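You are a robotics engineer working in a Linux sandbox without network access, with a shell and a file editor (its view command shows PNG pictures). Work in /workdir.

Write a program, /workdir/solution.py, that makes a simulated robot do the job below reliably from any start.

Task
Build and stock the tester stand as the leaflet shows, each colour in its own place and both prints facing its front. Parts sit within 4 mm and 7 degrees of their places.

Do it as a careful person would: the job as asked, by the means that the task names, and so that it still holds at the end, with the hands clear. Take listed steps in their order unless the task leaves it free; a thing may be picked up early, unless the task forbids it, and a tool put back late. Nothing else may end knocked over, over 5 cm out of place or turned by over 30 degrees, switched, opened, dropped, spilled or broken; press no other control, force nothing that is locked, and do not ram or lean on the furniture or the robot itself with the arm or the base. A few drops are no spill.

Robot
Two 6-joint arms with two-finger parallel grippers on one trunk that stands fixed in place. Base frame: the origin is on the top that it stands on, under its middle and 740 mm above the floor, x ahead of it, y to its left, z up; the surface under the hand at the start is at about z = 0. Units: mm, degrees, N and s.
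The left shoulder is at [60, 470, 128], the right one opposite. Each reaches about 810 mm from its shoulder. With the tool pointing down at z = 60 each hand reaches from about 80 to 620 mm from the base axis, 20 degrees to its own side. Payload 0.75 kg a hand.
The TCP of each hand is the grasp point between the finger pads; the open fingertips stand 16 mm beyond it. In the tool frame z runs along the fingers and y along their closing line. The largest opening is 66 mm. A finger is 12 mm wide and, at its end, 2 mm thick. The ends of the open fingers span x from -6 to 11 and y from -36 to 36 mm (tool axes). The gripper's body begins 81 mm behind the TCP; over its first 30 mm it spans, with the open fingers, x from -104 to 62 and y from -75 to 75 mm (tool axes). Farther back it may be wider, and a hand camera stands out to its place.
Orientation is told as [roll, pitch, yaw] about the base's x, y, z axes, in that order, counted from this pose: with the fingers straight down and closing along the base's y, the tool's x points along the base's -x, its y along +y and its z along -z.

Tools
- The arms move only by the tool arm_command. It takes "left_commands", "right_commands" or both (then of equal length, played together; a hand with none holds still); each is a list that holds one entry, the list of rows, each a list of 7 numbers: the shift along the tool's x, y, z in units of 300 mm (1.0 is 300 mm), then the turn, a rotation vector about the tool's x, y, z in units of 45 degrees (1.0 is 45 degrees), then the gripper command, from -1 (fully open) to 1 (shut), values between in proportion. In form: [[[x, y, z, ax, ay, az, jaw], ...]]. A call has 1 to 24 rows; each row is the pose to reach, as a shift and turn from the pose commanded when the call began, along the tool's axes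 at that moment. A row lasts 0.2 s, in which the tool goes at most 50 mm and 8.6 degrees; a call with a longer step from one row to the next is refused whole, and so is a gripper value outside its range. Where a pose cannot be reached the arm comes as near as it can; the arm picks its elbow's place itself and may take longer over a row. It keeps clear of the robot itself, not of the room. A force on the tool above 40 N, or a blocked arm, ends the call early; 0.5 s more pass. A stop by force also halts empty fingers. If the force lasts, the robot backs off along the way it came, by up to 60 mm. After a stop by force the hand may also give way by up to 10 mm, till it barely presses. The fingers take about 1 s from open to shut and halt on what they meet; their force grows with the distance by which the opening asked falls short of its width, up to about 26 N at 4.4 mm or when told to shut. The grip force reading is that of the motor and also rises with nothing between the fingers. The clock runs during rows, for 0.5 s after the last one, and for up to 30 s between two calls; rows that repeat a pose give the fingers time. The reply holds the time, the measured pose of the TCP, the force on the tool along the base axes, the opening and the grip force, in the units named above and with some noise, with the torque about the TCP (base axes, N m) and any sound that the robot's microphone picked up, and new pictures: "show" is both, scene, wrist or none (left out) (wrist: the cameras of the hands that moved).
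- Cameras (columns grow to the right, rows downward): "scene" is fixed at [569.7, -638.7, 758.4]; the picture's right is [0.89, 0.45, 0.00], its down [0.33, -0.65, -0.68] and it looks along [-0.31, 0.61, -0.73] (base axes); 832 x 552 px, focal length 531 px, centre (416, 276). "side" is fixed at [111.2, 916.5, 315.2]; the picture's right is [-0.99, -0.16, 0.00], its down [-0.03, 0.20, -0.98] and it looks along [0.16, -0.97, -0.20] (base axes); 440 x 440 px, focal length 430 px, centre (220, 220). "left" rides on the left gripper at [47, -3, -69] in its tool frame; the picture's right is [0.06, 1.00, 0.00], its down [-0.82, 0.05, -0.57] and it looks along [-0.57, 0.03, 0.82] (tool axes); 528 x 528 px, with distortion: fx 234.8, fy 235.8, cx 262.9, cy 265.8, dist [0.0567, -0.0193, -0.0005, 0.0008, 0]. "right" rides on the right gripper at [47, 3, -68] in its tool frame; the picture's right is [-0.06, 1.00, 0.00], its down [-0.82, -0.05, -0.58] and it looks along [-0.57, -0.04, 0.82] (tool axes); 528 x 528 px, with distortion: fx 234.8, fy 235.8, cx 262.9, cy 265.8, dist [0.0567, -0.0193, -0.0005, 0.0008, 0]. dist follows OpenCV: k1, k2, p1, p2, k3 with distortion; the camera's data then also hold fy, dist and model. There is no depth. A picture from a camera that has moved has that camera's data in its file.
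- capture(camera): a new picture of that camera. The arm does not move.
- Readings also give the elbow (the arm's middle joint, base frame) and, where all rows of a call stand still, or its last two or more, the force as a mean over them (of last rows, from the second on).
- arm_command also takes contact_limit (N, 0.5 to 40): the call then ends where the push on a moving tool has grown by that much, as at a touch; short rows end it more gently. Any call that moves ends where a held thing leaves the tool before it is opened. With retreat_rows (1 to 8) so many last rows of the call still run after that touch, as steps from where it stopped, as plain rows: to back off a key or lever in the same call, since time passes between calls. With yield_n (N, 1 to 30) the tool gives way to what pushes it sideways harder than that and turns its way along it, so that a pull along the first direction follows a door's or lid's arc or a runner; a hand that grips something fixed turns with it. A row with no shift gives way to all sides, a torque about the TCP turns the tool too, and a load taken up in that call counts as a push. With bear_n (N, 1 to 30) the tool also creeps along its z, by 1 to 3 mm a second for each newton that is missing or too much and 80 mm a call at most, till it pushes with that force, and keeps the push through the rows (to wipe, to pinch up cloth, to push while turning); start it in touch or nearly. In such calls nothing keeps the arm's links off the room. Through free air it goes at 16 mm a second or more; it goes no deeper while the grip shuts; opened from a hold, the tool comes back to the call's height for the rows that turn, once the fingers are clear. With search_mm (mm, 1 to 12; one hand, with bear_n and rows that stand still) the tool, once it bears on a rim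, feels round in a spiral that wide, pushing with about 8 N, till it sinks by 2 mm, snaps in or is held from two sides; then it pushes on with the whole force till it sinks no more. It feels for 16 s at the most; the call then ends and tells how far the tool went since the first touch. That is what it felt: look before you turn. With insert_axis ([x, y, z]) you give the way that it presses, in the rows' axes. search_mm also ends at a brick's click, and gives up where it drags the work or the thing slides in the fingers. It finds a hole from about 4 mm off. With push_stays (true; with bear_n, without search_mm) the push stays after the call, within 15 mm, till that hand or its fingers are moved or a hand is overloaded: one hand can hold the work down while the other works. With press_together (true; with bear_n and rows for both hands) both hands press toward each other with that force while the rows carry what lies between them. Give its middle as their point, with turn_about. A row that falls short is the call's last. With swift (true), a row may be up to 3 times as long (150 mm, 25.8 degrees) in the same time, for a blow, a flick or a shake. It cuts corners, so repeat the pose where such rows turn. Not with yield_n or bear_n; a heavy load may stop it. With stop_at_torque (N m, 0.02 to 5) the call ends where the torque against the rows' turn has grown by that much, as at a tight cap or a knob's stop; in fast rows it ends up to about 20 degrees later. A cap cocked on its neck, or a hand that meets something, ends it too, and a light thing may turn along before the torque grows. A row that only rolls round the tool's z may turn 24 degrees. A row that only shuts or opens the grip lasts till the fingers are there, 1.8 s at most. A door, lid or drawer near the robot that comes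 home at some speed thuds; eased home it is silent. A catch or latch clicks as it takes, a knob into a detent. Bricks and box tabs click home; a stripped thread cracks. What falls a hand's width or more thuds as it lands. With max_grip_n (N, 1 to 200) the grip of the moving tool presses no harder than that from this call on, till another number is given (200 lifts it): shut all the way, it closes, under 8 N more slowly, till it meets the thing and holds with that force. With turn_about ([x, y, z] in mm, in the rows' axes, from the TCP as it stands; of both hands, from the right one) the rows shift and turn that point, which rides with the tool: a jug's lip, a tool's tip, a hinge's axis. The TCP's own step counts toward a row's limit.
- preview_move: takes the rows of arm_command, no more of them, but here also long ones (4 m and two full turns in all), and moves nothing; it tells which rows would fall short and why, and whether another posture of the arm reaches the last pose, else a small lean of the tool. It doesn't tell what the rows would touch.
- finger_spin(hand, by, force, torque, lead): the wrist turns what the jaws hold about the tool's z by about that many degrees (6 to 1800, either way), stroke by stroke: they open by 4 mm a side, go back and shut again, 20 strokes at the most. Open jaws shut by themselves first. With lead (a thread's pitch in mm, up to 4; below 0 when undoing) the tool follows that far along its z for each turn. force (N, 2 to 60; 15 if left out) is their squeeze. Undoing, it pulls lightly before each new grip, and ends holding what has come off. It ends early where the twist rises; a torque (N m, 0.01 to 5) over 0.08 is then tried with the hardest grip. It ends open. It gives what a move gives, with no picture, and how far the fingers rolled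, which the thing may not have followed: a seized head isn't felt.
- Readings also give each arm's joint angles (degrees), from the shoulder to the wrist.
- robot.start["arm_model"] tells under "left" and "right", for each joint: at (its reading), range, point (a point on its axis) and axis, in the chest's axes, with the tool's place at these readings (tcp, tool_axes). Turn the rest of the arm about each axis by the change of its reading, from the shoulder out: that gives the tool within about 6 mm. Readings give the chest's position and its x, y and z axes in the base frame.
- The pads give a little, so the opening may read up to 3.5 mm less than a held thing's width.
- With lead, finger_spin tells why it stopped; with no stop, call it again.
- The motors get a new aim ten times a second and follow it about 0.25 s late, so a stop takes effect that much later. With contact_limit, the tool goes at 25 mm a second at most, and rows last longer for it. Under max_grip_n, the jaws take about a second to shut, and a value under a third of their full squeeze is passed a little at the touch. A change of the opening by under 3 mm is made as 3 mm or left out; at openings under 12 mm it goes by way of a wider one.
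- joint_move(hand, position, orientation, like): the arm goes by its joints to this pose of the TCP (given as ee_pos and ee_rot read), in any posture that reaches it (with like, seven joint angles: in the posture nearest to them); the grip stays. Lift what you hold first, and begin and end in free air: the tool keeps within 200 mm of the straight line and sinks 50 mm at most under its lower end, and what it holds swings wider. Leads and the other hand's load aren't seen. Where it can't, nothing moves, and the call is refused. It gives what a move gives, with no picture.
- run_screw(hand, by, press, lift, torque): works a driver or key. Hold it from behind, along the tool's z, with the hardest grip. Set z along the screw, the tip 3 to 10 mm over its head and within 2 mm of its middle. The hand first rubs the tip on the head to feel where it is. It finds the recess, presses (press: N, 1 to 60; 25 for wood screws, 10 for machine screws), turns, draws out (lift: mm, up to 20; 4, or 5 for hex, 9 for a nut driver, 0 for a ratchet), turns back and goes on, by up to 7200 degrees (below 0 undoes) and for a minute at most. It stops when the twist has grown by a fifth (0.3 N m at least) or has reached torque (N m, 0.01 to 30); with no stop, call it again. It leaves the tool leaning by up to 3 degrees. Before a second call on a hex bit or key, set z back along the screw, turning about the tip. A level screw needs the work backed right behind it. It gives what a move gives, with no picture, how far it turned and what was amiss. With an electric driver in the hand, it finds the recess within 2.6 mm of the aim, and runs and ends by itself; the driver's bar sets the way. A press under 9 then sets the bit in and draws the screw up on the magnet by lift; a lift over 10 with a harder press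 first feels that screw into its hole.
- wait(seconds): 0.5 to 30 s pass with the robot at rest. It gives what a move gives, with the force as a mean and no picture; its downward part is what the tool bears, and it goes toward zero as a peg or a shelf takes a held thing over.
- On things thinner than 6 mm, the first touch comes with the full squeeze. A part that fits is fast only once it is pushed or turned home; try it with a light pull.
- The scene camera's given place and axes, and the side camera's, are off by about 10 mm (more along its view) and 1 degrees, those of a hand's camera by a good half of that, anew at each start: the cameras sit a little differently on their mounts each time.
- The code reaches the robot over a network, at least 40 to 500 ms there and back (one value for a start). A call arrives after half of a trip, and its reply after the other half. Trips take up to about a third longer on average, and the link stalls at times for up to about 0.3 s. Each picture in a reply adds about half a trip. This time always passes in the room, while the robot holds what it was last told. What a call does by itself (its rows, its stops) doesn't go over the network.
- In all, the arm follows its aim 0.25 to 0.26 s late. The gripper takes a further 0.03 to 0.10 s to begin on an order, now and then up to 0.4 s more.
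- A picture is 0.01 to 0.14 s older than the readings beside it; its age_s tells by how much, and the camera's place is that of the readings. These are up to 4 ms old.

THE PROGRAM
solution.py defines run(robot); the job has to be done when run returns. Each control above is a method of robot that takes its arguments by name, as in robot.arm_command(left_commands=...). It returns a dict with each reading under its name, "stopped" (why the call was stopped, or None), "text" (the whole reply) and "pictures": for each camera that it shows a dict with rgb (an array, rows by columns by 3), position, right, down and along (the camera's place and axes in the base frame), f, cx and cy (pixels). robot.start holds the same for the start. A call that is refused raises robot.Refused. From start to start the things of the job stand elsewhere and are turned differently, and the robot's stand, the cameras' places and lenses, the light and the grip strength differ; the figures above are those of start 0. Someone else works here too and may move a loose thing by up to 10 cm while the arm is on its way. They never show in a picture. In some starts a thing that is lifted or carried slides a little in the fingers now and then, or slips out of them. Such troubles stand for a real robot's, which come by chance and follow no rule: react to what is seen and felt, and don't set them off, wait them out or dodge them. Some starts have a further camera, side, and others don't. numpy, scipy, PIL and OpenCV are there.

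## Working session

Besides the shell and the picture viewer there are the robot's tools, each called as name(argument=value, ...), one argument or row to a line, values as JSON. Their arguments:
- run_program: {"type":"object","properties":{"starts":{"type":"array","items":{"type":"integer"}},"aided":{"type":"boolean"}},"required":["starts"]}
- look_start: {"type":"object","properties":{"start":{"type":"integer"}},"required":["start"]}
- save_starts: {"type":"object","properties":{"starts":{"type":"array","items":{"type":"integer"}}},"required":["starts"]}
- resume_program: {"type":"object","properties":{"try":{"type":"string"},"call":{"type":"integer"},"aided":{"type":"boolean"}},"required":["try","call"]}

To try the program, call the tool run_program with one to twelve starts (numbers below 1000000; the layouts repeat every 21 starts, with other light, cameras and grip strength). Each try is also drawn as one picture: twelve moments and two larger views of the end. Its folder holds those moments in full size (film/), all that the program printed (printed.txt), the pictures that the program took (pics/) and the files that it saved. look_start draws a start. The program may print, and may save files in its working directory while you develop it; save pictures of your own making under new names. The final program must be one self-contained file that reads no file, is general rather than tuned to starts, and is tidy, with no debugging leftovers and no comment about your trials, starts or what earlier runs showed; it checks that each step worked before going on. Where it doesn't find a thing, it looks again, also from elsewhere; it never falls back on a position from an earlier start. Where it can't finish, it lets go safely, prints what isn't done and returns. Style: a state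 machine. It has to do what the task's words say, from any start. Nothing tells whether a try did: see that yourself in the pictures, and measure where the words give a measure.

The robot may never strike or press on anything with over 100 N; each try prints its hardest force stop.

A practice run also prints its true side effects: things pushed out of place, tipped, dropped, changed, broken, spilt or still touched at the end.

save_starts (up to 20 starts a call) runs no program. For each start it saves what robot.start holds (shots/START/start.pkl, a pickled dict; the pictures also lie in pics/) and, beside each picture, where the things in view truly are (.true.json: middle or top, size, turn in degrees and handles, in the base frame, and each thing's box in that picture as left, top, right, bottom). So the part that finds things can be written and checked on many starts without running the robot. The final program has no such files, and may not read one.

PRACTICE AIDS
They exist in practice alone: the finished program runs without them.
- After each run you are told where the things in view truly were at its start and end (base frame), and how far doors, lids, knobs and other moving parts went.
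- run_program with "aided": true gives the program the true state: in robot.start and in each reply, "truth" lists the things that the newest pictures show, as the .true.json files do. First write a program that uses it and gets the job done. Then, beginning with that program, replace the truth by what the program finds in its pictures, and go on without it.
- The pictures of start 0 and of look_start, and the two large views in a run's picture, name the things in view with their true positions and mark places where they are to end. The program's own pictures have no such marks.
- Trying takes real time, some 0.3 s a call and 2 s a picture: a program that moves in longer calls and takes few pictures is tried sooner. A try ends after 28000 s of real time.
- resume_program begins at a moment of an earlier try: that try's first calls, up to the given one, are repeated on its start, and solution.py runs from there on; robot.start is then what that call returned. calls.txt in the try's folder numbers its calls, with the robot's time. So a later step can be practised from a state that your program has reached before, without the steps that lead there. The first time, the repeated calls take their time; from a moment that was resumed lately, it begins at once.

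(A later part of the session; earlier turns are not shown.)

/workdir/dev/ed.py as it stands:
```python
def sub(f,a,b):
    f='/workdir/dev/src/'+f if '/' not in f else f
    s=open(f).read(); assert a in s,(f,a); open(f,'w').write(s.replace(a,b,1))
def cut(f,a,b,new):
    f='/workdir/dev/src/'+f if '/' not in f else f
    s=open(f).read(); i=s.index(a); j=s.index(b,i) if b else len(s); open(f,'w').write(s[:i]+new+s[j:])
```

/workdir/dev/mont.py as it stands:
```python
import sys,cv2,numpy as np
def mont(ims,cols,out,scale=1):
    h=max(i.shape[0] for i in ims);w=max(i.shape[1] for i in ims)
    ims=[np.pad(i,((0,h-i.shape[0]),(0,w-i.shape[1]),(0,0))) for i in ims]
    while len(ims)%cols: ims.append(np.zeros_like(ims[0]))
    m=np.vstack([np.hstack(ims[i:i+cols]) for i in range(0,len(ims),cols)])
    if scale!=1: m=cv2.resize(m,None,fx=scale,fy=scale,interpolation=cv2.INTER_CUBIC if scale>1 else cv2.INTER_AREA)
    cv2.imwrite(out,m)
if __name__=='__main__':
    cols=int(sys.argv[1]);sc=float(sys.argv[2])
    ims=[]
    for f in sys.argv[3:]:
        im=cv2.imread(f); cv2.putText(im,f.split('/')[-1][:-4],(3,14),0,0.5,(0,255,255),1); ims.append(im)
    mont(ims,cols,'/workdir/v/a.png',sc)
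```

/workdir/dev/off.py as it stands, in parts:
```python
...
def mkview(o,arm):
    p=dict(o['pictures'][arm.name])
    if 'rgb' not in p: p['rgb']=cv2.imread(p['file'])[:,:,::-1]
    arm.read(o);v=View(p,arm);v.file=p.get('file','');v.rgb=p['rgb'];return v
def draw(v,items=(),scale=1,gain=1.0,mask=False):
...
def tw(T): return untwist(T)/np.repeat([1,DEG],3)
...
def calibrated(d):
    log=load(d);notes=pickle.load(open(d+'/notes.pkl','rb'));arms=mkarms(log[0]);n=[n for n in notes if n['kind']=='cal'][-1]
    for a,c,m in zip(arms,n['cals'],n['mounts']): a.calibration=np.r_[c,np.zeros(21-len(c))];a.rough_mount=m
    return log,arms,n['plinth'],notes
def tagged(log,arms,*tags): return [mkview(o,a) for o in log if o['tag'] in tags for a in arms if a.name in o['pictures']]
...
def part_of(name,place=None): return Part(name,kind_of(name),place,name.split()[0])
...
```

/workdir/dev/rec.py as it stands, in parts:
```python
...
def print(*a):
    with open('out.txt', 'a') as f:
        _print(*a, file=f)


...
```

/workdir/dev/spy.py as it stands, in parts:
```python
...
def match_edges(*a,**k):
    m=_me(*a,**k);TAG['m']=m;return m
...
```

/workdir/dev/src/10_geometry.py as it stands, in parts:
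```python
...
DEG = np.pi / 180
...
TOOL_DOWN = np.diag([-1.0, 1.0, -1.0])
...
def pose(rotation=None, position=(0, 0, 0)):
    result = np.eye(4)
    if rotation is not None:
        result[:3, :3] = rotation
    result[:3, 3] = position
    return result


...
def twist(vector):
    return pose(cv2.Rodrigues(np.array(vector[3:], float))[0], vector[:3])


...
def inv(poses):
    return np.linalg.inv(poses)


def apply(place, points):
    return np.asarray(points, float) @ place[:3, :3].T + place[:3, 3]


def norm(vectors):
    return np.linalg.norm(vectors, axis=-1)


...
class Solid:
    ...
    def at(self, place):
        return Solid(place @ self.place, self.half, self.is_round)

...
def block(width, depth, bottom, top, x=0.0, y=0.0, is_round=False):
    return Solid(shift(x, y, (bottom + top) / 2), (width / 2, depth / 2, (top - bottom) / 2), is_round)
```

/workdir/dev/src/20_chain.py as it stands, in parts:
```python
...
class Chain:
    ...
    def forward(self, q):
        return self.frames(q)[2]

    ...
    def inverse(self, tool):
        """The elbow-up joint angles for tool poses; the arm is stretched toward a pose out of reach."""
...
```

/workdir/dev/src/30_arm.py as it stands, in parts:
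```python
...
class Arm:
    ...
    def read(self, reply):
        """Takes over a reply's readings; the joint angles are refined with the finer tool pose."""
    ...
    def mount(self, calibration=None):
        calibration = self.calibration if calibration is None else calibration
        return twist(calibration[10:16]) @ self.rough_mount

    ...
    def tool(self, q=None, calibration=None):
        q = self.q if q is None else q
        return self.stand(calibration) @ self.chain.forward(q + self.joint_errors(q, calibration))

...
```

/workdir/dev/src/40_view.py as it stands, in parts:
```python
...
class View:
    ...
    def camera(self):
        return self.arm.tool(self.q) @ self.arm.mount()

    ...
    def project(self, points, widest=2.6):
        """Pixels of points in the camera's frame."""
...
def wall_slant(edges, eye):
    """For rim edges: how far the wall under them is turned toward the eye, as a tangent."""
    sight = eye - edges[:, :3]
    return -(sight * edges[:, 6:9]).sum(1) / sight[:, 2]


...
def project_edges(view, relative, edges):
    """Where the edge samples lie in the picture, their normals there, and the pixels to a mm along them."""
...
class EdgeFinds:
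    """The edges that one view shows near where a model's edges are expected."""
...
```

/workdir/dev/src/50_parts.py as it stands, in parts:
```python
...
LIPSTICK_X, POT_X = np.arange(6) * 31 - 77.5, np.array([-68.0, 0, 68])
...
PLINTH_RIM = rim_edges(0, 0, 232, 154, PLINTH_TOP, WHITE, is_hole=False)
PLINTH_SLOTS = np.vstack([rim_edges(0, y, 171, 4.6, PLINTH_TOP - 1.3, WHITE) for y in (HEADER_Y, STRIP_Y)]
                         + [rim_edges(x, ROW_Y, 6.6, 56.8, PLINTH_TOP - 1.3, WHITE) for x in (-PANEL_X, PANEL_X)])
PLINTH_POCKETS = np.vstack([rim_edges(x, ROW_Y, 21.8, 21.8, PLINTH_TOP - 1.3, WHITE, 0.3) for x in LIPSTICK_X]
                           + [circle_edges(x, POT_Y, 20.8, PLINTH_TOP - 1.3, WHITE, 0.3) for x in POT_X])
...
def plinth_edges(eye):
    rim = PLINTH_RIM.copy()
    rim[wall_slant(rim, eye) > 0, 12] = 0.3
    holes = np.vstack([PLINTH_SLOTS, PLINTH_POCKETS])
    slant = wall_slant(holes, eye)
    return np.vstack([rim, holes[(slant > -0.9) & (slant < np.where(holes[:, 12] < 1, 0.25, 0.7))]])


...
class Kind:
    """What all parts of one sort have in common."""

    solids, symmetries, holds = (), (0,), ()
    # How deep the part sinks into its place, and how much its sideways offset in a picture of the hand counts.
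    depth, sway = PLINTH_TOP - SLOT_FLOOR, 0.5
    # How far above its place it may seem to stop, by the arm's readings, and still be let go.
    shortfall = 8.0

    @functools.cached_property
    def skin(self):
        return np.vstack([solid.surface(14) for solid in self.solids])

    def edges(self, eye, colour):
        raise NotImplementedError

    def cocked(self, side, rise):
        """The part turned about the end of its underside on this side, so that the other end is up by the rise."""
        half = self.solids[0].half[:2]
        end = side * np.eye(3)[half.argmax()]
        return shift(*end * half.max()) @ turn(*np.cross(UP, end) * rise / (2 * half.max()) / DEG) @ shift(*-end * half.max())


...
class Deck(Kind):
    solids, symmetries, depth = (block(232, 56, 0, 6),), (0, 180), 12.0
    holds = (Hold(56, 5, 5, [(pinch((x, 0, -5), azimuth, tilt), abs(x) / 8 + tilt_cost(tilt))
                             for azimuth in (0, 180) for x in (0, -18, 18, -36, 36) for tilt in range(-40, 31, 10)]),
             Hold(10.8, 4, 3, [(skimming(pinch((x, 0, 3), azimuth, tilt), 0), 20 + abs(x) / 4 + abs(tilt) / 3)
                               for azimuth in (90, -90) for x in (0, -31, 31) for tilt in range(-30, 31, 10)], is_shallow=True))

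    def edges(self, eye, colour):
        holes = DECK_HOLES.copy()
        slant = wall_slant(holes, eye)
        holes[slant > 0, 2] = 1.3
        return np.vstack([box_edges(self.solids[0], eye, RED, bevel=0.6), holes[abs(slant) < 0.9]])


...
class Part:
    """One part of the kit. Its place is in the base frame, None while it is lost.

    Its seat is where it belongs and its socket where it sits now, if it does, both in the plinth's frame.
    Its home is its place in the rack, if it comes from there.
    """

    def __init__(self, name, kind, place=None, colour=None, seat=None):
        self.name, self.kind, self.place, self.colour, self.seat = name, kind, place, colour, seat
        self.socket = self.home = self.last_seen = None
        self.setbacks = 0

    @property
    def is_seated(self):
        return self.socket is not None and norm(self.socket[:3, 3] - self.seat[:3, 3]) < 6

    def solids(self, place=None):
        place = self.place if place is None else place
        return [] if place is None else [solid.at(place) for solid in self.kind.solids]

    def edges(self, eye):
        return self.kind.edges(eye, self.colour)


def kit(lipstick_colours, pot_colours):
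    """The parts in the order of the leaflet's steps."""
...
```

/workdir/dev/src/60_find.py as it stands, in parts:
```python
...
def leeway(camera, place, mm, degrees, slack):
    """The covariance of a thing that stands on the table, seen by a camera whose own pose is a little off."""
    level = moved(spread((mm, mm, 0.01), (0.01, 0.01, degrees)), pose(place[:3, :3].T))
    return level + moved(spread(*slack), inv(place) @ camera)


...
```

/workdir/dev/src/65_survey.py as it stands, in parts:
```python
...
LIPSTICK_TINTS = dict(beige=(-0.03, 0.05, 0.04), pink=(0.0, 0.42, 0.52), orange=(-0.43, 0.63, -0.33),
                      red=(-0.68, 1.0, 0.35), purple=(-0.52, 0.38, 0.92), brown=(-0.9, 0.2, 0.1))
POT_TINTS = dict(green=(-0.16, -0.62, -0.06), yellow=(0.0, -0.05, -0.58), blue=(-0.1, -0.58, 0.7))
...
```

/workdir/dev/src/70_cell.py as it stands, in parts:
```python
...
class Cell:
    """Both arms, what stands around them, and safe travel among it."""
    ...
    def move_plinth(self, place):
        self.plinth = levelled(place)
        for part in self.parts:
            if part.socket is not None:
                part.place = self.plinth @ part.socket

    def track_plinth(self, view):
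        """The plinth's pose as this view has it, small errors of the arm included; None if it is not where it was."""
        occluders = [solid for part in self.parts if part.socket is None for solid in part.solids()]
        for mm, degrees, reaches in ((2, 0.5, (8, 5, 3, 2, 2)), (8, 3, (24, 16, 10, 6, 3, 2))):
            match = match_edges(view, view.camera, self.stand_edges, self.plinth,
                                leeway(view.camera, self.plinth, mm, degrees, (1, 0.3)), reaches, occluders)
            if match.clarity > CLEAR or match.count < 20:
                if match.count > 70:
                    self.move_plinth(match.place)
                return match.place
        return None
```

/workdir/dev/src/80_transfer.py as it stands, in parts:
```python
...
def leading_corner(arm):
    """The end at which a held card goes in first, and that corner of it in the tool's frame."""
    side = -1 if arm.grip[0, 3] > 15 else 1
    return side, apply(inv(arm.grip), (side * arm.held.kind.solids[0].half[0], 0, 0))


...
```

```bash
cd /workdir && cat >> dev/off.py <<'EOF'
def aims_of(log,a):
    """commanded joint aims after each call"""
    T=None;out={}
    for i,o in enumerate(log):
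        k=o['args']
        if o['call']=='joint_move' and k['hand']==a.name:
            T=pose(Rotation.from_euler('xyz',k['orientation'],degrees=True).as_matrix()@TOOL_DOWN,k['position'])
        elif a.name+'_commands' in k:
            T=T@twist(np.array(k[a.name+'_commands'][0][-1][:6])*np.repeat([300,45*DEG],3))
            if o['stopped']: a.read(o);T=a.chain.forward(a.q)
        else: continue
        out[i]=a.chain.inverse(T)
    return out
EOF
cat > dev/t_a.py <<'EOF'
exec(open('/workdir/dev/off.py').read())
for d in ('runs/024_start110','runs/024_start106'):
    log,arms,pl,notes=calibrated(d)
    n=[n for n in notes if n['kind']=='sink' and n['name']=='header card'][0]
    a=arms[n['arm']=='right'];A=aims_of(log,a);i0=n['at']-n['n'];a.grip=n['grip'];a.held=part_of(n['name']);side,corner=leading_corner(a)
    last=None
    for i in range(i0-14,i0+4):
        a.read(log[i]);q=a.q
        if last is not None: print(i,len(log[i]['args'][a.name+'_commands'][0]),(apply(inv(n['goal'])@a.tool(),corner)-[side*85,0,0]).round(1),'daim',(A[i]-A[i-1])[:5]/DEG,'dq',(q-last)[:5]/DEG,'lead',(A[i]-q)[:5]/DEG)
        last=q
EOF
python3 dev/t_a.py | sed 's/  */ /g' | cut -c1-220
```

```text
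439 5 [-3.6 1.7 31.6] daim [-0.64 5.47 -9.98 2.02 6.92] dq [ -0.54 5.69 -10.39 2.2 6.82] lead [-0.02 -0.39 -0.71 -0.16 0.03]
440 5 [-2.2 -0.4 23.9] daim [ 0.11 -2.32 3.58 -0.48 -2.48] dq [-0.01 -0.2 1.91 -0.42 -1.5 ] lead [ 0.1 -2.52 0.97 -0.21 -0.95]
441 6 [-5.1 -0.5 23.8] daim [ 0. 0.88 -1.19 0.56 1. ] dq [ 0.02 0.03 -0.3 0.35 0.6 ] lead [ 0.08 -1.67 0.07 -0.01 -0.55]
442 6 [-4. 1.3 21.9] daim [ 0. 0.03 0.24 -0.45 -0.48] dq [ 0.01 -0.08 0.6 0.01 -0.74] lead [ 0.07 -1.56 -0.29 -0.46 -0.29]
443 3 [-4.1 1.3 22. ] daim [0. 0. 0. 0. 0.] dq [ 0. -0.04 0.06 -0. -0.02] lead [ 0.07 -1.52 -0.35 -0.46 -0.26]
444 6 [-0.6 0.2 24.7] daim [-0. -0. -0.54 -0.1 -0. ] dq [-0.02 0.01 -0.18 -0.45 -0.26] lead [ 0.09 -1.53 -0.71 -0.11 -0.01]
445 6 [-2.3 0.9 25.7] daim [0. 0. 0.06 0.61 0.35] dq [ 0.03 -0.02 -0.31 0.32 0.39] lead [ 0.07 -1.51 -0.34 0.18 -0.04]
446 6 [-4.6 1.5 20.8] daim [-0. 0. 0.51 -0.14 -0.09] dq [-0.02 -0.09 0.83 0.28 -0.36] lead [ 0.08 -1.43 -0.66 -0.23 0.22]
447 6 [-4.9 1.4 24.8] daim [ 0. 0. -0.54 -0.26 0.19] dq [-0. 0.09 -0.92 0.01 0.79] lead [ 0.09 -1.51 -0.28 -0.51 -0.38]
448 6 [-2.1 -0.3 25.6] daim [ 0. -0. 0.56 -0.23 -0.59] dq [-0. -0.06 0.22 -0.51 -0.41] lead [ 0.09 -1.46 0.06 -0.23 -0.56]
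449 6 [-3.2 2.6 19.8] daim [-0. 0. 0.29 0.66 -0.14] dq [ 0.01 -0.11 1.17 0.47 -1.04] lead [ 0.08 -1.35 -0.81 -0.05 0.34]
450 6 [-5.2 1.2 19.5] daim [-0. 0. -0.65 -0.48 0.75] dq [ 0.01 0.02 -0.16 0.02 0.54] lead [ 0.07 -1.37 -1.3 -0.54 0.55]
451 6 [-2.1 -0.7 30.1] daim [ 0. 0. -0.51 -0.24 0.23] dq [-0.02 0.14 -1.92 -0.48 1.22] lead [ 0.1 -1.51 0.11 -0.31 -0.44]
452 6 [-3.3 1.1 23.2] daim [ 0. -0. 1.1 0.68 -0.78] dq [ 0.02 -0.17 1.49 0.29 -1.14] lead [ 0.08 -1.34 -0.28 0.07 -0.09]
453 7 [-4.8 3.4 11.1] daim [ 0. 2.2 -0.14 -0.13 -0.02] dq [ 0.26 1.33 -0.51 -0.06 0.04] lead [-0.19 -0.47 0.09 0. -0.15]
454 7 [ 2.9 3.6 10.8] daim [-0.62 1.63 -3.3 0.09 0.73] dq [-0.55 1.96 -3.49 0.26 1.08] lead [-0.26 -0.8 0.27 -0.17 -0.5 ]
455 9 [ 3.6 -0.1 9.8] daim [ 1.55 -8.89 16.37 -3.03 -11.37] dq [ 1.15 -7.65 16.6 -3.08 -11.58] lead [ 0.14 -2.04 0.04 -0.13 -0.29]
403 7 [-74.6 119.2 -9.3] daim [0. 0. 0. 0. 0.] dq [-0.01 0. 0.05 -0.03 -0. ] lead [-0.06 -0.19 -0.12 -0.14 -0.27]
404 7 [-75.5 119.8 18.3] daim [-0.04 -2.46 -4.53 0.03 5.84] dq [-0.01 -1.39 -4. -0. 5.6 ] lead [-0.09 -1.26 -0.66 -0.11 -0.04]
405 24 [-108.9 167.7 86.8] daim [-16.11 12.8 -27.81 -0. 15.59] dq [-15.95 11.77 -27.51 -0.2 15.26] lead [-0.25 -0.24 -0.96 0.09 0.29]
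406 20 [-2. 2.2 35.8] daim [-10.47 7.42 -0.53 -0. -7.58] dq [-10.64 8.56 -1.19 0.16 -7.05] lead [-0.08 -1.38 -0.29 -0.07 -0.24]
407 3 [-2.2 2.2 35.9] daim [-0. 0. 0. 0. -0.] dq [-0. -0.04 0.04 -0. -0. ] lead [-0.08 -1.35 -0.33 -0.07 -0.24]
408 5 [-6.2 -1.9 29.2] daim [ 1.6 4.3 -5.14 -2.74 4.51] dq [ 1.5 2.81 -3.8 -2.86 3.49] lead [ 0.02 0.15 -1.67 0.05 0.79]
409 5 [-4.2 -0.1 21.7] daim [-0.1 0.23 1.89 0.49 -1.71] dq [-0.01 0.78 0.27 0.49 -0.52] lead [-0.07 -0.4 -0.04 0.05 -0.4 ]
410 3 [-4.2 0. 21.4] daim [-0. 0. 0. -0. -0.] dq [ 0. 0.02 0.02 0. -0.01] lead [-0.08 -0.42 -0.06 0.05 -0.39]
411 6 [-2.2 -1.7 23.1] daim [-0. -0.15 -0.97 -0. 0.27] dq [-0.03 0.1 -0.4 0.12 0.01] lead [-0.05 -0.67 -0.63 -0.06 -0.12]
412 6 [-3. -2. 23.2] daim [ 0. -0. -0. -0.29 0.5 ] dq [ 0.03 -0.03 -0.01 -0.24 0.03] lead [-0.08 -0.64 -0.63 -0.11 0.34]
413 6 [-2.9 -1.5 23.1] daim [-0. -0. 0. 0.41 0.21] dq [-0. 0. 0.02 0.09 0.03] lead [-0.08 -0.64 -0.64 0.21 0.53]
414 6 [-5.2 0.4 22.4] daim [ 0. 0. 0. -0.1 0.15] dq [-0.01 0.04 -0.02 -0.01 0.53] lead [-0.07 -0.68 -0.62 0.12 0.15]
415 6 [-1.9 -0.4 24.4] daim [ 0. 0. 0. 0.12 -0.69] dq [ 0.02 0.09 -0.38 0.26 -0.14] lead [-0.08 -0.76 -0.24 -0.02 -0.39]
416 6 [-2.9 -1.1 23.4] daim [-0. -0. 0.26 -0.49 0.21] dq [-0.02 -0.01 0.18 -0.18 -0.13] lead [-0.07 -0.75 -0.16 -0.33 -0.05]
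417 7 [-5.9 -2.4 13.6] daim [ 0. 2.1 -0.21 0.18 -0. ] dq [-0.18 1.06 0.09 -0.26 -0.16] lead [ 0.12 0.29 -0.46 0.11 0.1 ]
418 7 [ 1.7 -4.1 13.5] daim [ 0.72 0.35 -0.84 0.29 -0.91] dq [ 0.41 0.42 -0.47 0.19 -0.7 ] lead [ 0.42 0.22 -0.83 0.22 -0.1 ]
419 9 [ 7.5 0.7 17.8] daim [-2.2 -4.5 6.51 2.49 -5.41] dq [-1.05 -3.38 5.29 2.48 -5.2 ] lead [-0.73 -0.9 0.39 0.23 -0.31]
```

```bash
cd /workdir && cat > dev/t_a.py <<'EOF'
exec(open('/workdir/dev/off.py').read())
ims=[]
for d in ('runs/024_start110','runs/024_start106'):
    log,arms,pl,notes=calibrated(d)
    s=[n for n in notes if n['kind']=='sink' and n['name']=='header card'][0]
    n=[n for n in notes if n['kind']=='plinth' and n['at']<s['at']][-1]
    a=arms[n['arm']=='right'];v=mkview(log[n['at']],a);card=a.tool()@inv(s['grip'])
    print('eye in card',apply(inv(card),v.camera[:3,3]),'card in goal',tw(inv(s['goal'])@card),'mount',a.mount()[:3,3])
    raw=draw(v,[],scale=3);im=draw(v,[(plinth_edges,n['fit']),(part_of('header card').edges,card)],scale=3)
    ims+=[raw[:1300,560:1020],im[:1300,560:1020]]
cv2.imwrite('v/a.png',np.hstack(ims))
EOF
python3 dev/t_a.py | sed 's/  */ /g' | cut -c1-220
```

```text
eye in card [-112.76 1.77 175.01] card in goal [-3.91 0.96 27.04 0.22 3.4 0.21] mount [ 57.69 1.77 -71.49]
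eye in card [ 39.96 1.22 192.22] card in goal [-4.09 0.01 26.2 -0.54 3.23 0.03] mount [ 43.31 -1.22 -60.2 ]
```

View /workdir/v/a.png

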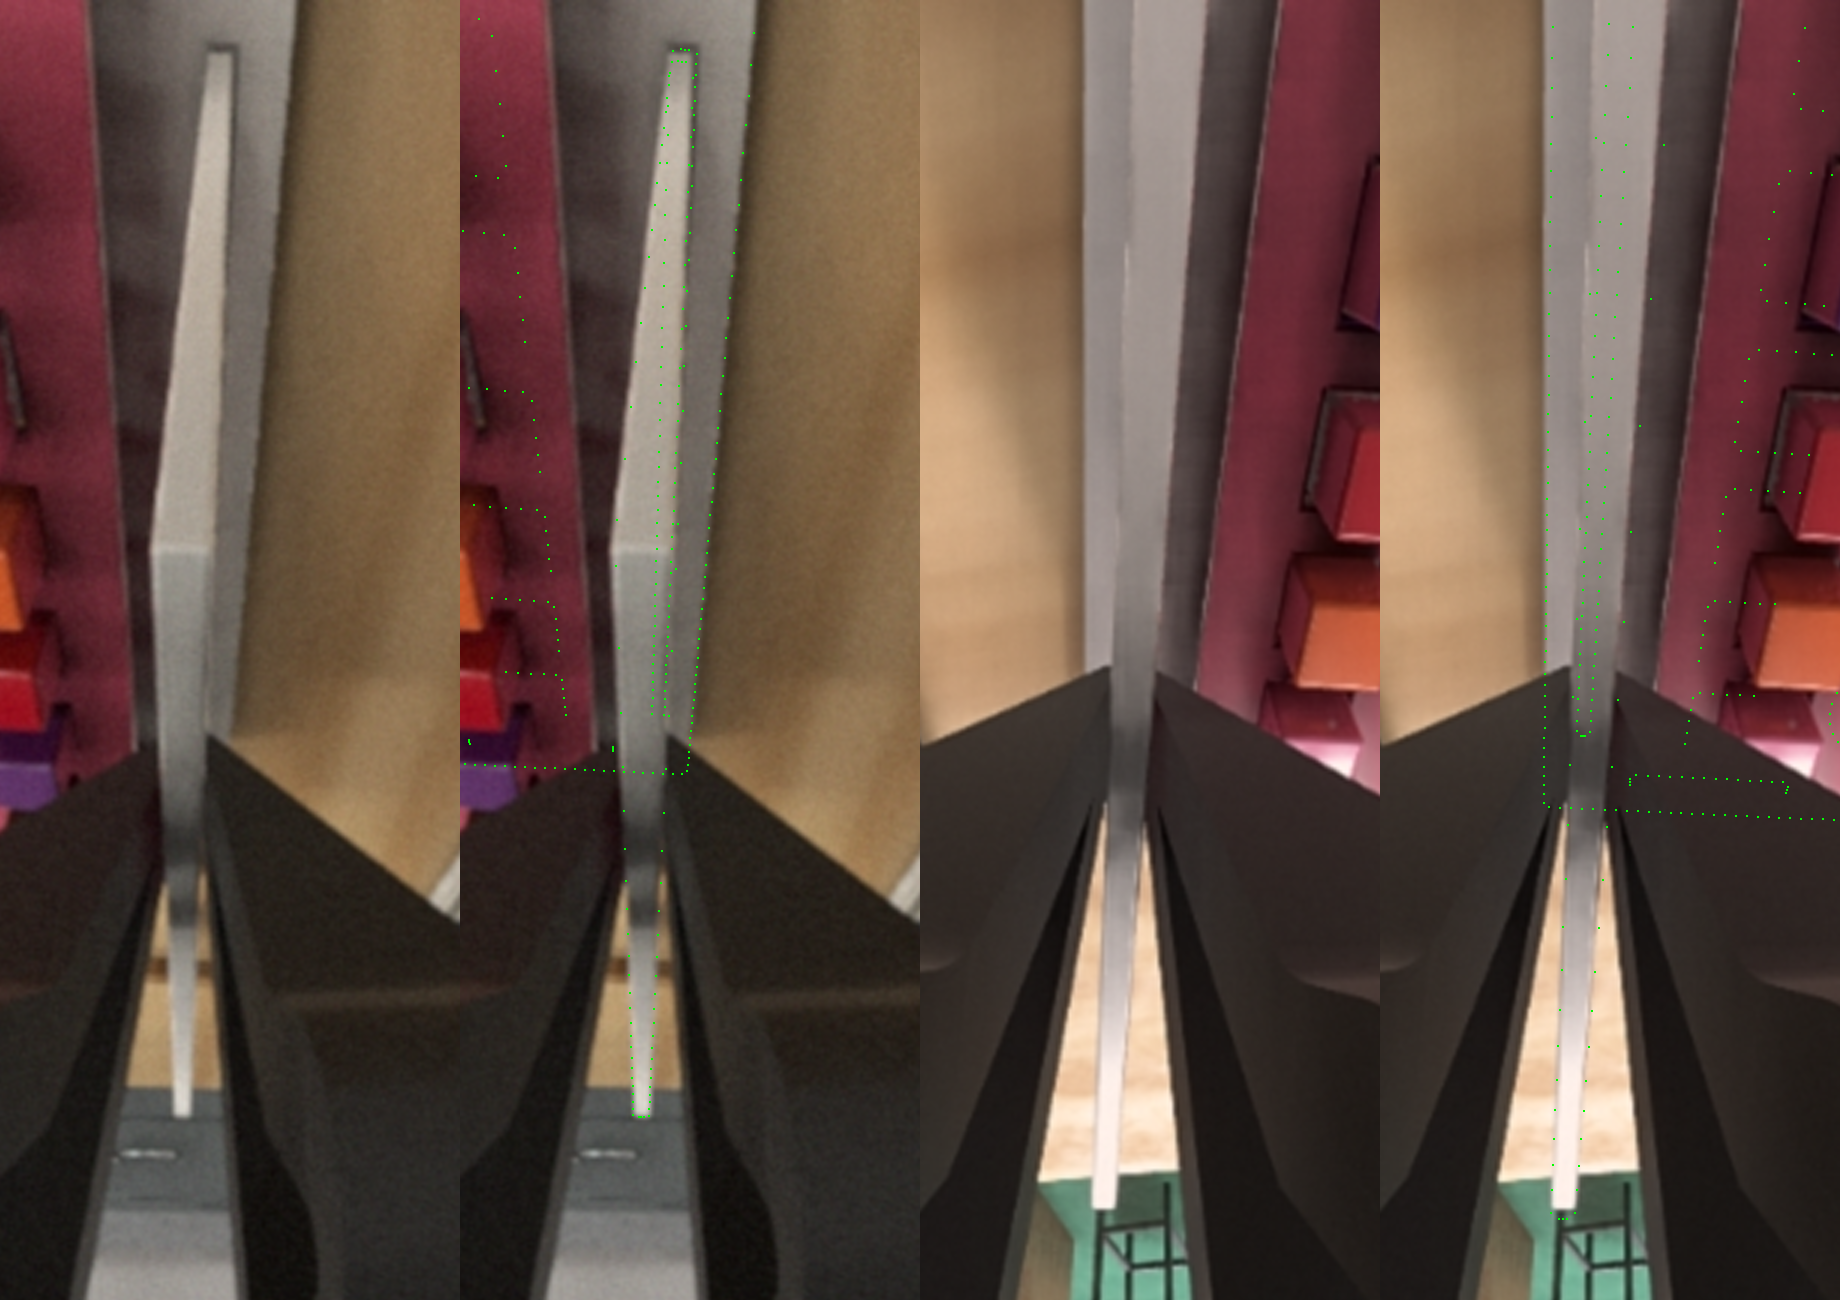

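```bash
cd /workdir && for f in runs/0{18,19,20,24}_start*/out.txt; do awk -v f=${f:5:13} '/^== /{on=($2=="header"||$2=="front"); if(on) printf "\n%s %s %s %s %s %s%s", f,$2,$4,$6,$8,$9,$10} on&&/^ hand/{sub(/gap.*/,""); printf " |%s",$0} on&&/^insert/{printf " STOP"} on&&/left the fingers/{printf " DROP"}' $f; done | sed 's/  */ /g; s/ hand//g; s/_start/:/' | sort -k2,2 -s | cut -c1-170
```

```text
018:3/ou front left 1.5 10 [-34.0. | [-0.36 0.04 -4.01 -0.55 0.36 0.21] 0.53 106 
018:6/ou front left 1.4 0 [-34.0. | [ 0.01 -0.11 0.11 0.08 -0.12 -0.04] 0.56 72 
019:10/o front left 1.4 10 [34.0. | [ 0.14 -0.47 -8.93 -0.85 -0.3 0.02] 0.62 52 
019:14/o front left 1.4 0 [-34.0. | [-0.04 0.09 -7.51 -0.02 0.1 0.1 ] 0.64 39 
019:18/o front left 1.4 0 [34.0. | [ 0.05 -0.17 -10.39 0.01 -0.1 0.01] 0.75 39 
019:19/o front left 1.4 0 [-34.0. | [ 0.02 0.09 -0.48 -0.2 -0.03 0.13] 0.92 28 
019:23/o front left 1.4 0 [34.0. | [ 0.05 -0.02 -7.54 -0.62 -0.13 0.07] 0.63 61 
019:9/ou front left 1.4 0 [34.0. | [ 0.64 0.25 -4.57 -0.21 0.01 0.08] 0.50 73 
020:21/o front left 1.4 0 [34.0. | [ 0.3 -0.32 -0.48 -0.35 -0.18 0.04] 0.49 35 
020:26/o front left 1.4 0 [-34.0. | [ 0.24 -0.52 0.45 -1.05 0.1 -0.01] 0.69 65 
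020:30/o front left 1.4 0 [34.0. | [ 0.41 0.06 -4. 0.18 -0.46 -0.07] 0.46 40 
020:32/o front left 1.4 0 [34.0. | [ 0.64 -0.6 -7.54 -0.77 -0.48 0.17] 0.37 68 
020:33/o front left 1.4 0 [-34.0. | [-0.2 0.34 -0.66 -0.23 0.11 0.27] 0.71 23 
020:36/o front left 1.4 0 [34.0. | [ 0.32 -0.12 -0.04 0.23 -0.17 -0.09] 0.62 23 
020:37/o front left 1.4 0 [34.0. | [-0.05 0.45 -6.84 -0.57 0.08 -0.07] 0.72 24 
020:38/o front left 1.4 0 [34.0. | [-0.22 -0.01 0.45 0.95 0.22 0.27] 0.86 25 
024:100/ front left 1.4 0 [34.0. | [ 0.33 -0.07 -0.24 -0.27 -0.27 0.28] 0.47 32 
024:101/ front left 1.4 0 [34.0. | [ 0.68 -0.26 -0.76 -0.12 -0.45 0.05] 0.64 37 
024:102/ front left 1.4 0 [34.0. | [ 1.01 -0.17 -2. 0.09 -0.51 0.07] 0.62 36 
024:104/ front left 1.4 0 [-34.0. | [ 0.37 -0.31 -0.86 -0.52 -0.45 0.01] 0.56 60 
024:104/ front left 1.4 10 [34.0.
024:105/ front left 1.4 0 [34.0. | [ 0.05 -0.22 -0.78 0.01 -0.07 0.31] 0.63 26 
024:106/ front left 1.4 0 [-34.0. | [-0.08 -0.13 -0.26 0.01 -0.01 -0.12] 0.61 25 
024:107/ front left 1.4 0 [34.0. | [ 0.48 -0.21 -1.05 -0.43 -0.36 -0.01] 0.64 39 
024:108/ front left 1.5 10 [-34.0. | [-0.46 0.16 -1.38 0.06 -0.98 0.22] 0.57 52 
024:109/ front left 1.4 0 [34.0. | [-0.41 0.16 0.12 -0.23 0.55 0.08] 0.72 44 
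024:111/ front left 1.4 0 [-34.0. | [-0.31 0.21 0.38 0.35 0.12 0.24] 0.69 50 | [-0.71 -1.14 -4.38 -1.36 0.37 0.19] 0.64 51 
018:3/ou header left 0.1 0 [0. | [ 2.79 0.43 0.03 0.12 -1.12 0.24] 0.46 105 
018:6/ou header left 2.1 30 [0. | [-0.2 0.11 0.68 0.08 0.1 0.09] 0.69 56 
019:10/o header left 0.1 10 [0. | [ 1.49 -0.46 -1.51 -0.2 -0.61 0.06] 0.60 97 
019:14/o header left 0.1 0 [0. | [-0.43 -0.09 -5.63 -0.09 0.2 -0.02] 0.64 56 
019:16/o header left 0.1 10 [0. | [ 1.49 1.05 -1.85 0.46 -0.62 0.12] 0.63 86 
019:18/o header left 0.1 0 [0. | [-0.73 0.17 -4.94 0.15 0.35 0.04] 0.76 57 
019:19/o header left 0.1 0 [0. | [-0.56 -0.09 -0.56 -0.1 0.2 0.11] 0.91 48 STOP | [-9.52 0.22 -0.27 0.12 4.57 0.01] 0.93 54 
019:23/o header left 0.1 0 [0. | [ 1.7 0.83 -1.78 0.21 -0.73 0.25] 0.58 111 
019:9/ou header left 0.1 0 [0. | [-0.2 -0.44 -0.33 -0.38 0.02 0.11] 0.43 57 
020:21/o header left 0.1 0 [0. | [ 1.11 -0.26 -0.81 -0.11 -0.42 -0.13] 0.63 55 
020:26/o header left 2.2 20 [-34.0. | [ 1.44 -0.2 -1.03 -0.08 -0.59 -0.02] 0.67 103 
020:28/o header left 0.1 0 [0.
020:30/o header left 0.1 0 [0. | [ 0.02 0.36 -6.73 0.1 -0.01 0.08] 0.89 42 
020:32/o header left 0.1 0 [0. | [ 0.05 -0.21 -5.55 0.01 -0.02 0.05] 0.41 45 
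020:33/o header left 0.1 0 [0. | [ 0.5 -0.44 0.44 -0.36 -0.19 0.11] 0.62 34 
020:36/o header left 0.1 0 [0. | [ 0.66 0.4 -0.56 0.33 -0.24 -0.02] 0.73 31 
020:37/o header left 0.1 10 [0. | [ 0.5 3.71 -14.19 1.53 -0.23 0.14] 0.61 36 
020:38/o header left 0.1 0 [0. | [ 0.1 0.01 0.03 0.05 -0.03 0.04] 0.83 43 
024:100/ header left 0.1 10 [0. | [ 0.87 0.69 -0.72 0.19 -0.38 0.19] 0.63 51 
024:101/ header left 0.1 10 [0. | [ 1.53 0.66 -1.33 0.33 -0.64 0.04] 0.71 49 
024:102/ header left 0.1 0 [0. | [ 0.2 0.03 -0.24 0.01 -0.09 0.02] 0.90 41 
024:104/ header left 0.9 20 [0. | [ 0.38 0.43 -0.63 0.17 -0.2 -0.07] 0.70 51 
024:105/ header left 0.1 0 [0. | [-0.53 -0.04 -3.96 -0.01 0.21 0.16] 0.56 34 
024:106/ header left 0.1 0 [0. | [ 0.87 -0.18 -5. -0.2 -0.34 0.19] 0.64 32 STOP | [ 3.67 -0.03 -5.91 0.05 -1.69 0.04] 0.67 31 
024:107/ header left 0.1 0 [0. | [ 0.24 0.21 -0.75 -0.02 -0.1 0.23] 0.68 68 
024:108/ header left 0.1 0 [0. | [-1.21 -0.24 3.87 -0.18 0.53 -0.17] 0.32 34 
024:109/ header left 1.5 10 [34. | [0.29 0.42 0.68 0.08 0.1 0.06] 0.81 69 
024:110/ header left 2.2 20 [-34.0. | [0.43 0.15 0.12 0.02 0.11 0.32] 0.83 72 STOP | [ 9.22 -0.54 3.36 -0.26 -4.44 0.18] 0.78 77 STOP | [12.16 -0.04 2.5 0.05 -5.5 0.03] 0
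024:110/ header right 0.1 0 [0.
024:111/ header left 2.1 30 [0. | [-0.32 -0.17 -3.51 -0.05 0.13 0.03] 0.89 40 
```

```bash
cd /workdir && python3 - <<'EOF'
exec(open('dev/ed.py').read())
# see-through deck
sub('50_parts.py','''    @functools.cached_property
    def skin(self):''','''    @property
    def blinds(self):
        """The pieces that block a view."""
        return self.solids

    @functools.cached_property
    def skin(self):''')
sub('50_parts.py','''    solids, symmetries, depth = (block(232, 56, 0, 6),), (0, 180), 12.0
''','''    solids, symmetries, depth = (block(232, 56, 0, 6),), (0, 180), 12.0
    blinds = (*(block(232, 18, 0, 6, 0, y) for y in (-19, 19)), *(block(28, 20, 0, 6, x) for x in (-102, 102)),
              *(block(10, 20, 0, 6, x) for x in LIPSTICK_X[1:] - 15.5))
''')
sub('70_cell.py','''for part in self.parts if part.socket is None for solid in part.solids()]
        for mm''','''for part in self.parts if part.socket is None and part.place is not None
                     for solid in part.kind.blinds]
        for mm''')
sub('70_cell.py','occluders = [solid for part in self.parts if part.socket is None and','occluders = [solid.at(part.place) for part in self.parts if part.socket is None and')
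EOF
cat > dev/t_deck.py <<'EOF'
exec(open('/workdir/dev/off.py').read())
import os
rows=[];ims=[]
for d in sorted(glob.glob('runs/0[12]*_start*')):
    if int(d[5:8])<19 or not os.path.exists(d+'/notes.pkl'): continue
    try: log,arms,pl,notes=calibrated(d)
    except Exception: continue
    ns=[n for n in notes if n['kind']=='plinth' and log[n['at']]['tag']=='align lipstick deck'][:2]
    sk=[n for n in notes if n['kind']=='sink' and n['name']=='lipstick deck'][:1]
    if len(ns)<2 or not sk: continue
    sk=sk[0];a=arms[sk['arm']=='right'];c=Cell.__new__(Cell);c.fixtures={};c.arms=arms;c.parts=kit(list(LIPSTICK_TINTS),list(POT_TINTS))[:3];c.plinth=ns[0]['guess']
    for p in c.parts[:2]: p.socket=p.seat
    c.move_plinth(c.plinth)
    for n in ns:
        v=mkview(log[n['at']],a);c.parts[2].place=a.tool()@inv(sk['grip']);f=c.track_plinth(v)
    a.read(log[sk['at']]);end=a.tool()@inv(sk['grip']);sock=inv(ns[1]['fit'])@sk['goal']
    e0=tw(inv(sk['goal'])@end);e1=tw(inv(f@sock)@end) if f is not None else np.full(6,np.nan)
    rows.append(np.r_[e0[[0,1,2,5]],e1[[0,1,2,5]]])
    if abs(rows[-1][:3]).max()>2 or abs(rows[-1][4:7]).max()>2 or f is None: print(d[5:],a.name,rows[-1].round(1),'new vs prior',tw(inv(ns[0]['guess'])@f).round(1))
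    if '103' in d: cv2.imwrite('v/a.png',draw(v,[(plinth_edges,f)],scale=2))
rows=np.array(rows);ok=abs(rows[:,2])<6;print(len(rows),'std',np.nanstd(rows[ok],0),'mean',np.nanmean(rows[ok],0))
EOF
python3 dev/t_deck.py | sed 's/  */ /g'
```

```text
019_start10 right [ 0.9 -1.8 0.9 -0.1 2.2 -0.5 -0.6 0.1] new vs prior [-0.2 -1.6 -0.5 0.4 0.1 -0.5]
019_start14 right [-0.4 -3.4 3.7 0.1 -2.5 -4.4 2.3 0.1] new vs prior [-0.2 -1.4 -0.8 0.5 0. 0.1]
019_start16 right [ 1.6 -1.5 1.6 -0. 2.3 -0.3 -0.2 0.2] new vs prior [ 0. -1.5 -0.8 0.6 0.2 -0.4]
019_start18 right [-1.6 1.3 1.7 -0.1 -2.5 0.5 0.5 0. ] new vs prior [ 0.1 -1.8 -1.3 0.5 0. -0.2]
019_start23 right [ 2.6 -3. 1.7 -0.1 4.4 -1.2 -0.2 0.2] new vs prior [ 0.6 -1.6 -1. 0.5 -0.1 -0.5]
020_start21 right [-2.1 -2.9 4.4 0.1 -1.6 -4.5 2.5 0.3] new vs prior [-0.1 -2.2 -0.9 0.4 -0.1 -0.2]
020_start26 right [-3.3 3.6 5.2 -0. -4.1 2.7 3.8 0.1] new vs prior [-0.5 -1.2 -1.2 0.6 0.2 -0.3]
020_start29 right [-2.4 -3.7 3. 0.4 -2.7 -2.7 1.7 0.2] new vs prior [ 0.5 -1.6 -1.4 0.5 0. 0.1]
020_start30 right [1.3 3.3 3. 0.1 2.6 1.5 0.9 0.2] new vs prior [ 1.1 -0.2 0.1 0.6 0.1 0.2]
020_start33 right [-2.2 -2.5 2.4 0.2 -1.7 -1.5 1.7 0.1] new vs prior [ 0.2 -1.1 -0.8 0.3 0.2 -0.1]
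020_start36 right [ 2.3 -3.2 2.2 -0.1 2.5 -2.5 1.2 -0. ] new vs prior [-1.2 -0.6 -1.3 0.5 0.1 -0.2]
023_start44 right [-2.3 -0.1 0.5 -0. -2.3 -0.2 0.5 -0. ] new vs prior [-0.1 -0.2 0. 0.3 0. 0. ]
024_start100 right [ 1.4 -1. -0.1 0.1 2.3 -1.3 -0.3 0. ] new vs prior [ 0.2 -1.1 0.3 1. -0.1 0. ]
024_start102 right [-1.8 1.7 0.6 -0.1 -2.5 1.2 -0.1 0.1] new vs prior [-0.7 -1.8 -1. 0.5 0.2 -0.4]
024_start103 right [ 0.9 -0.8 15.1 0.1 5.3 -3.5 12.4 -0.2] new vs prior [-0.1 -0. -0.3 0.4 -0.1 0.3]
024_start104 right [-1.4 1.2 1.4 0. -2.8 0.4 0.4 0. ] new vs prior [-0.5 -1.1 -0.9 0.4 0.2 -0.3]
024_start105 right [-2.1 -1.9 4.1 -0. -0.5 -3.7 1.9 0.2] new vs prior [-1.2 -2.1 -0.8 0.5 -0.1 -0.3]
024_start107 right [ 2.5 -2.4 1.9 0.1 3.4 -1.5 0.8 0.2] new vs prior [-0.5 -1.7 -1.4 0.5 0.1 -0.3]
024_start108 right [ 0.1 -3.7 2.9 0.2 -1.7 -2.8 1.8 0.2] new vs prior [ 0. -0.7 -1.5 0.6 0. 0. ]
024_start109 right [-2.2 0.2 0.8 0.1 -2.4 0.5 0.9 0.1] new vs prior [ 0.2 -0.1 -0.3 0.5 -0.1 0.1]
30 std [1.65 1.97 1.53 0.12 2.23 1.74 1.09 0.11] mean [-0.32 -0.64 1.55 0.03 -0.28 -0.65 0.66 0.08]
```

```bash
cd /workdir && cat > dev/t_a.py <<'EOF'
exec(open('/workdir/dev/off.py').read())
import os,collections
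# residual of each class of plinth edge against slant, in well-determined views (panel align / verify)
R=collections.defaultdict(list)
classes=dict(rim=PLINTH_RIM,long=PLINTH_SLOTS[abs(PLINTH_SLOTS[:,1])>55],side=PLINTH_SLOTS[abs(PLINTH_SLOTS[:,1])<55],square=PLINTH_POCKETS[PLINTH_POCKETS[:,1]>0],circle=PLINTH_POCKETS[PLINTH_POCKETS[:,1]<0])
for d in sorted(glob.glob('runs/024_start*')):
    log,arms,pl,notes=calibrated(d)
    for v in tagged(log,arms,'calibrate')[1:]:
        cam=v.camera
        def model(eye):
            e=plinth_edges(eye);return e[(wall_slant(e,eye)<0.05)]
        m=match_edges(v,cam,model,pl,leeway(cam,pl,1,.3,(1,.3)),(4,3,2,2))
        if m.clarity<0.6 or m.count<100: continue
        eye=apply(inv(m.place),cam[:3,3])
        for k,e in classes.items():
            f=EdgeFinds(v,cam,e,m.place,5);px,nr,sc=project_edges(v,inv(cam)@m.place,e)
            inward=norm(v.project(apply(inv(cam)@m.place,e[:,:3]+e[:,6:9]*.5))-px)*2
            off=((f.targets-px)*nr).sum(1)/inward;ok=f.in_view&(f.strength>2)
            R[k]+=list(zip(wall_slant(e,eye)[ok],off[ok],f.strength[ok]))
for k,r in R.items():
    r=np.array(r);print(k)
    for lo,hi in zip([-2,-1.3,-.9,-.6,-.3,-.1,.1,.25,.4,.55,.7,1],[-1.3,-.9,-.6,-.3,-.1,.1,.25,.4,.55,.7,1,2]):
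        s=r[(r[:,0]>lo)&(r[:,0]<=hi)]
        if len(s)>30: print('   %.2f..%.2f n=%d off %s str %.0f'%(lo,hi,len(s),np.percentile(s[:,1],[25,50,75]).round(2),np.median(s[:,2])))
EOF
python3 dev/t_a.py | sed 's/  */ /g'
```

```text
rim
 -2.00..-1.30 n=2272 off [-0.14 0.02 0.22] str 32
 -1.30..-0.90 n=5666 off [-0.09 0.02 0.15] str 32
 -0.90..-0.60 n=5305 off [0.01 0.11 0.25] str 33
 -0.60..-0.30 n=5825 off [-0.04 0.05 0.18] str 36
 -0.30..-0.10 n=3625 off [-0.04 0.03 0.12] str 38
 -0.10..0.10 n=3822 off [-0.48 -0.12 0.02] str 39
 0.10..0.25 n=3066 off [-0.64 -0. 0.23] str 28
 0.25..0.40 n=1358 off [-0.11 0.05 0.27] str 24
 0.40..0.55 n=558 off [-0.23 -0.07 0.07] str 19
 0.55..0.70 n=305 off [-0.24 -0.06 0.05] str 27
long
 -2.00..-1.30 n=420 off [-0.88 -0.71 -0.45] str 40
 -1.30..-0.90 n=2160 off [-0.75 -0.57 -0.41] str 43
 -0.90..-0.60 n=3024 off [-0.44 -0.31 -0.16] str 45
 -0.60..-0.30 n=4308 off [-0.18 -0.06 0.03] str 43
 -0.30..-0.10 n=4833 off [-0.08 -0. 0.08] str 46
 -0.10..0.10 n=3663 off [-0.24 -0.07 0.06] str 43
 0.10..0.25 n=4195 off [-0.15 0.04 0.33] str 33
 0.25..0.40 n=2946 off [0. 0.14 0.36] str 34
 0.40..0.55 n=2220 off [-0.08 0.07 0.22] str 34
 0.55..0.70 n=1361 off [-0.03 0.14 0.4 ] str 36
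 0.70..1.00 n=3599 off [0.06 0.31 0.72] str 37
 1.00..2.00 n=2128 off [0.49 1.06 1.56] str 34
side
 -2.00..-1.30 n=294 off [-0.96 -0.65 -0.26] str 40
 -1.30..-0.90 n=1018 off [-0.78 -0.58 -0.34] str 47
 -0.90..-0.60 n=913 off [-0.47 -0.3 -0.14] str 46
 -0.60..-0.30 n=1203 off [-0.29 -0.14 -0.02] str 45
 -0.30..-0.10 n=1195 off [-0.18 -0.05 0.04] str 46
 -0.10..0.10 n=1373 off [-0.37 -0.18 -0.01] str 41
 0.10..0.25 n=961 off [-0.16 0.1 0.43] str 30
 0.25..0.40 n=726 off [-0.06 0.13 0.4 ] str 33
 0.40..0.55 n=650 off [-0.11 0.13 0.42] str 34
 0.55..0.70 n=521 off [-0.07 0.12 0.37] str 35
 0.70..1.00 n=977 off [-0.05 0.19 0.57] str 36
 1.00..2.00 n=1202 off [0.12 0.48 0.94] str 37
square
 -2.00..-1.30 n=55 off [-0.9 -0.68 -0.32] str 9
 -1.30..-0.90 n=775 off [-0.42 -0.22 -0.04] str 13
 -0.90..-0.60 n=2222 off [-0.26 -0.08 0.06] str 15
 -0.60..-0.30 n=4046 off [-0.11 0.08 0.3 ] str 17
 -0.30..-0.10 n=2626 off [-0.04 0.24 0.5 ] str 20
 -0.10..0.10 n=3105 off [-0.28 0.24 0.64] str 19
 0.10..0.25 n=2338 off [-0.34 0.1 0.85] str 20
 0.25..0.40 n=1870 off [-0.2 0.15 0.88] str 21
 0.40..0.55 n=2054 off [-0.23 0.07 0.88] str 24
 0.55..0.70 n=1822 off [-0.34 -0.1 0.46] str 25
 0.70..1.00 n=2192 off [-0.33 -0.06 0.53] str 27
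 1.00..2.00 n=1015 off [-0.39 -0.03 0.66] str 27
circle
 -2.00..-1.30 n=41 off [-0.8 -0.66 -0.26] str 5
 -1.30..-0.90 n=473 off [-0.39 -0.16 0.03] str 7
 -0.90..-0.60 n=1284 off [-0.22 -0.04 0.14] str 11
 -0.60..-0.30 n=2725 off [-0.01 0.14 0.32] str 16
 -0.30..-0.10 n=2534 off [0.1 0.27 0.45] str 21
 -0.10..0.10 n=2525 off [-0.01 0.25 0.51] str 22
 0.10..0.25 n=1883 off [0.09 0.34 0.65] str 22
 0.25..0.40 n=1922 off [0.16 0.36 0.61] str 24
 0.40..0.55 n=1717 off [0.14 0.34 0.58] str 26
 0.55..0.70 n=1336 off [0.12 0.3 0.6 ] str 27
 0.70..1.00 n=1735 off [0.1 0.37 0.79] str 29
 1.00..2.00 n=941 off [0.24 0.58 1.01] str 31
```

```bash
cd /workdir && cat > dev/t_a.py <<'EOF'
exec(open('/workdir/dev/off.py').read())
ims=[]
for d in ('runs/024_start102','runs/024_start107','runs/024_start105'):
    log,arms,pl,notes=calibrated(d)
    ns=[n for n in notes if n['kind']=='plinth' and log[n['at']]['tag']=='align lipstick deck'][:1]
    n=ns[0];a=arms[n['arm']=='right'];v=mkview(log[n['at']],a);print(apply(inv(n['guess']),v.camera[:3,3]))
    im=draw(v,[(plinth_edges,n['guess'])],scale=2.4);ims.append(im[:900])
cv2.imwrite('v/a.png',np.vstack([np.hstack([i[:, :640] for i in ims]),np.hstack([i[:, -640:] for i in ims])])[::1])
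EOF
python3 dev/t_a.py | sed 's/  */ /g'
```

```text
[ 51.54 17.13 165.21]
[ 62.11 16.46 171.21]
[ 92.79 18.08 146.34]
```

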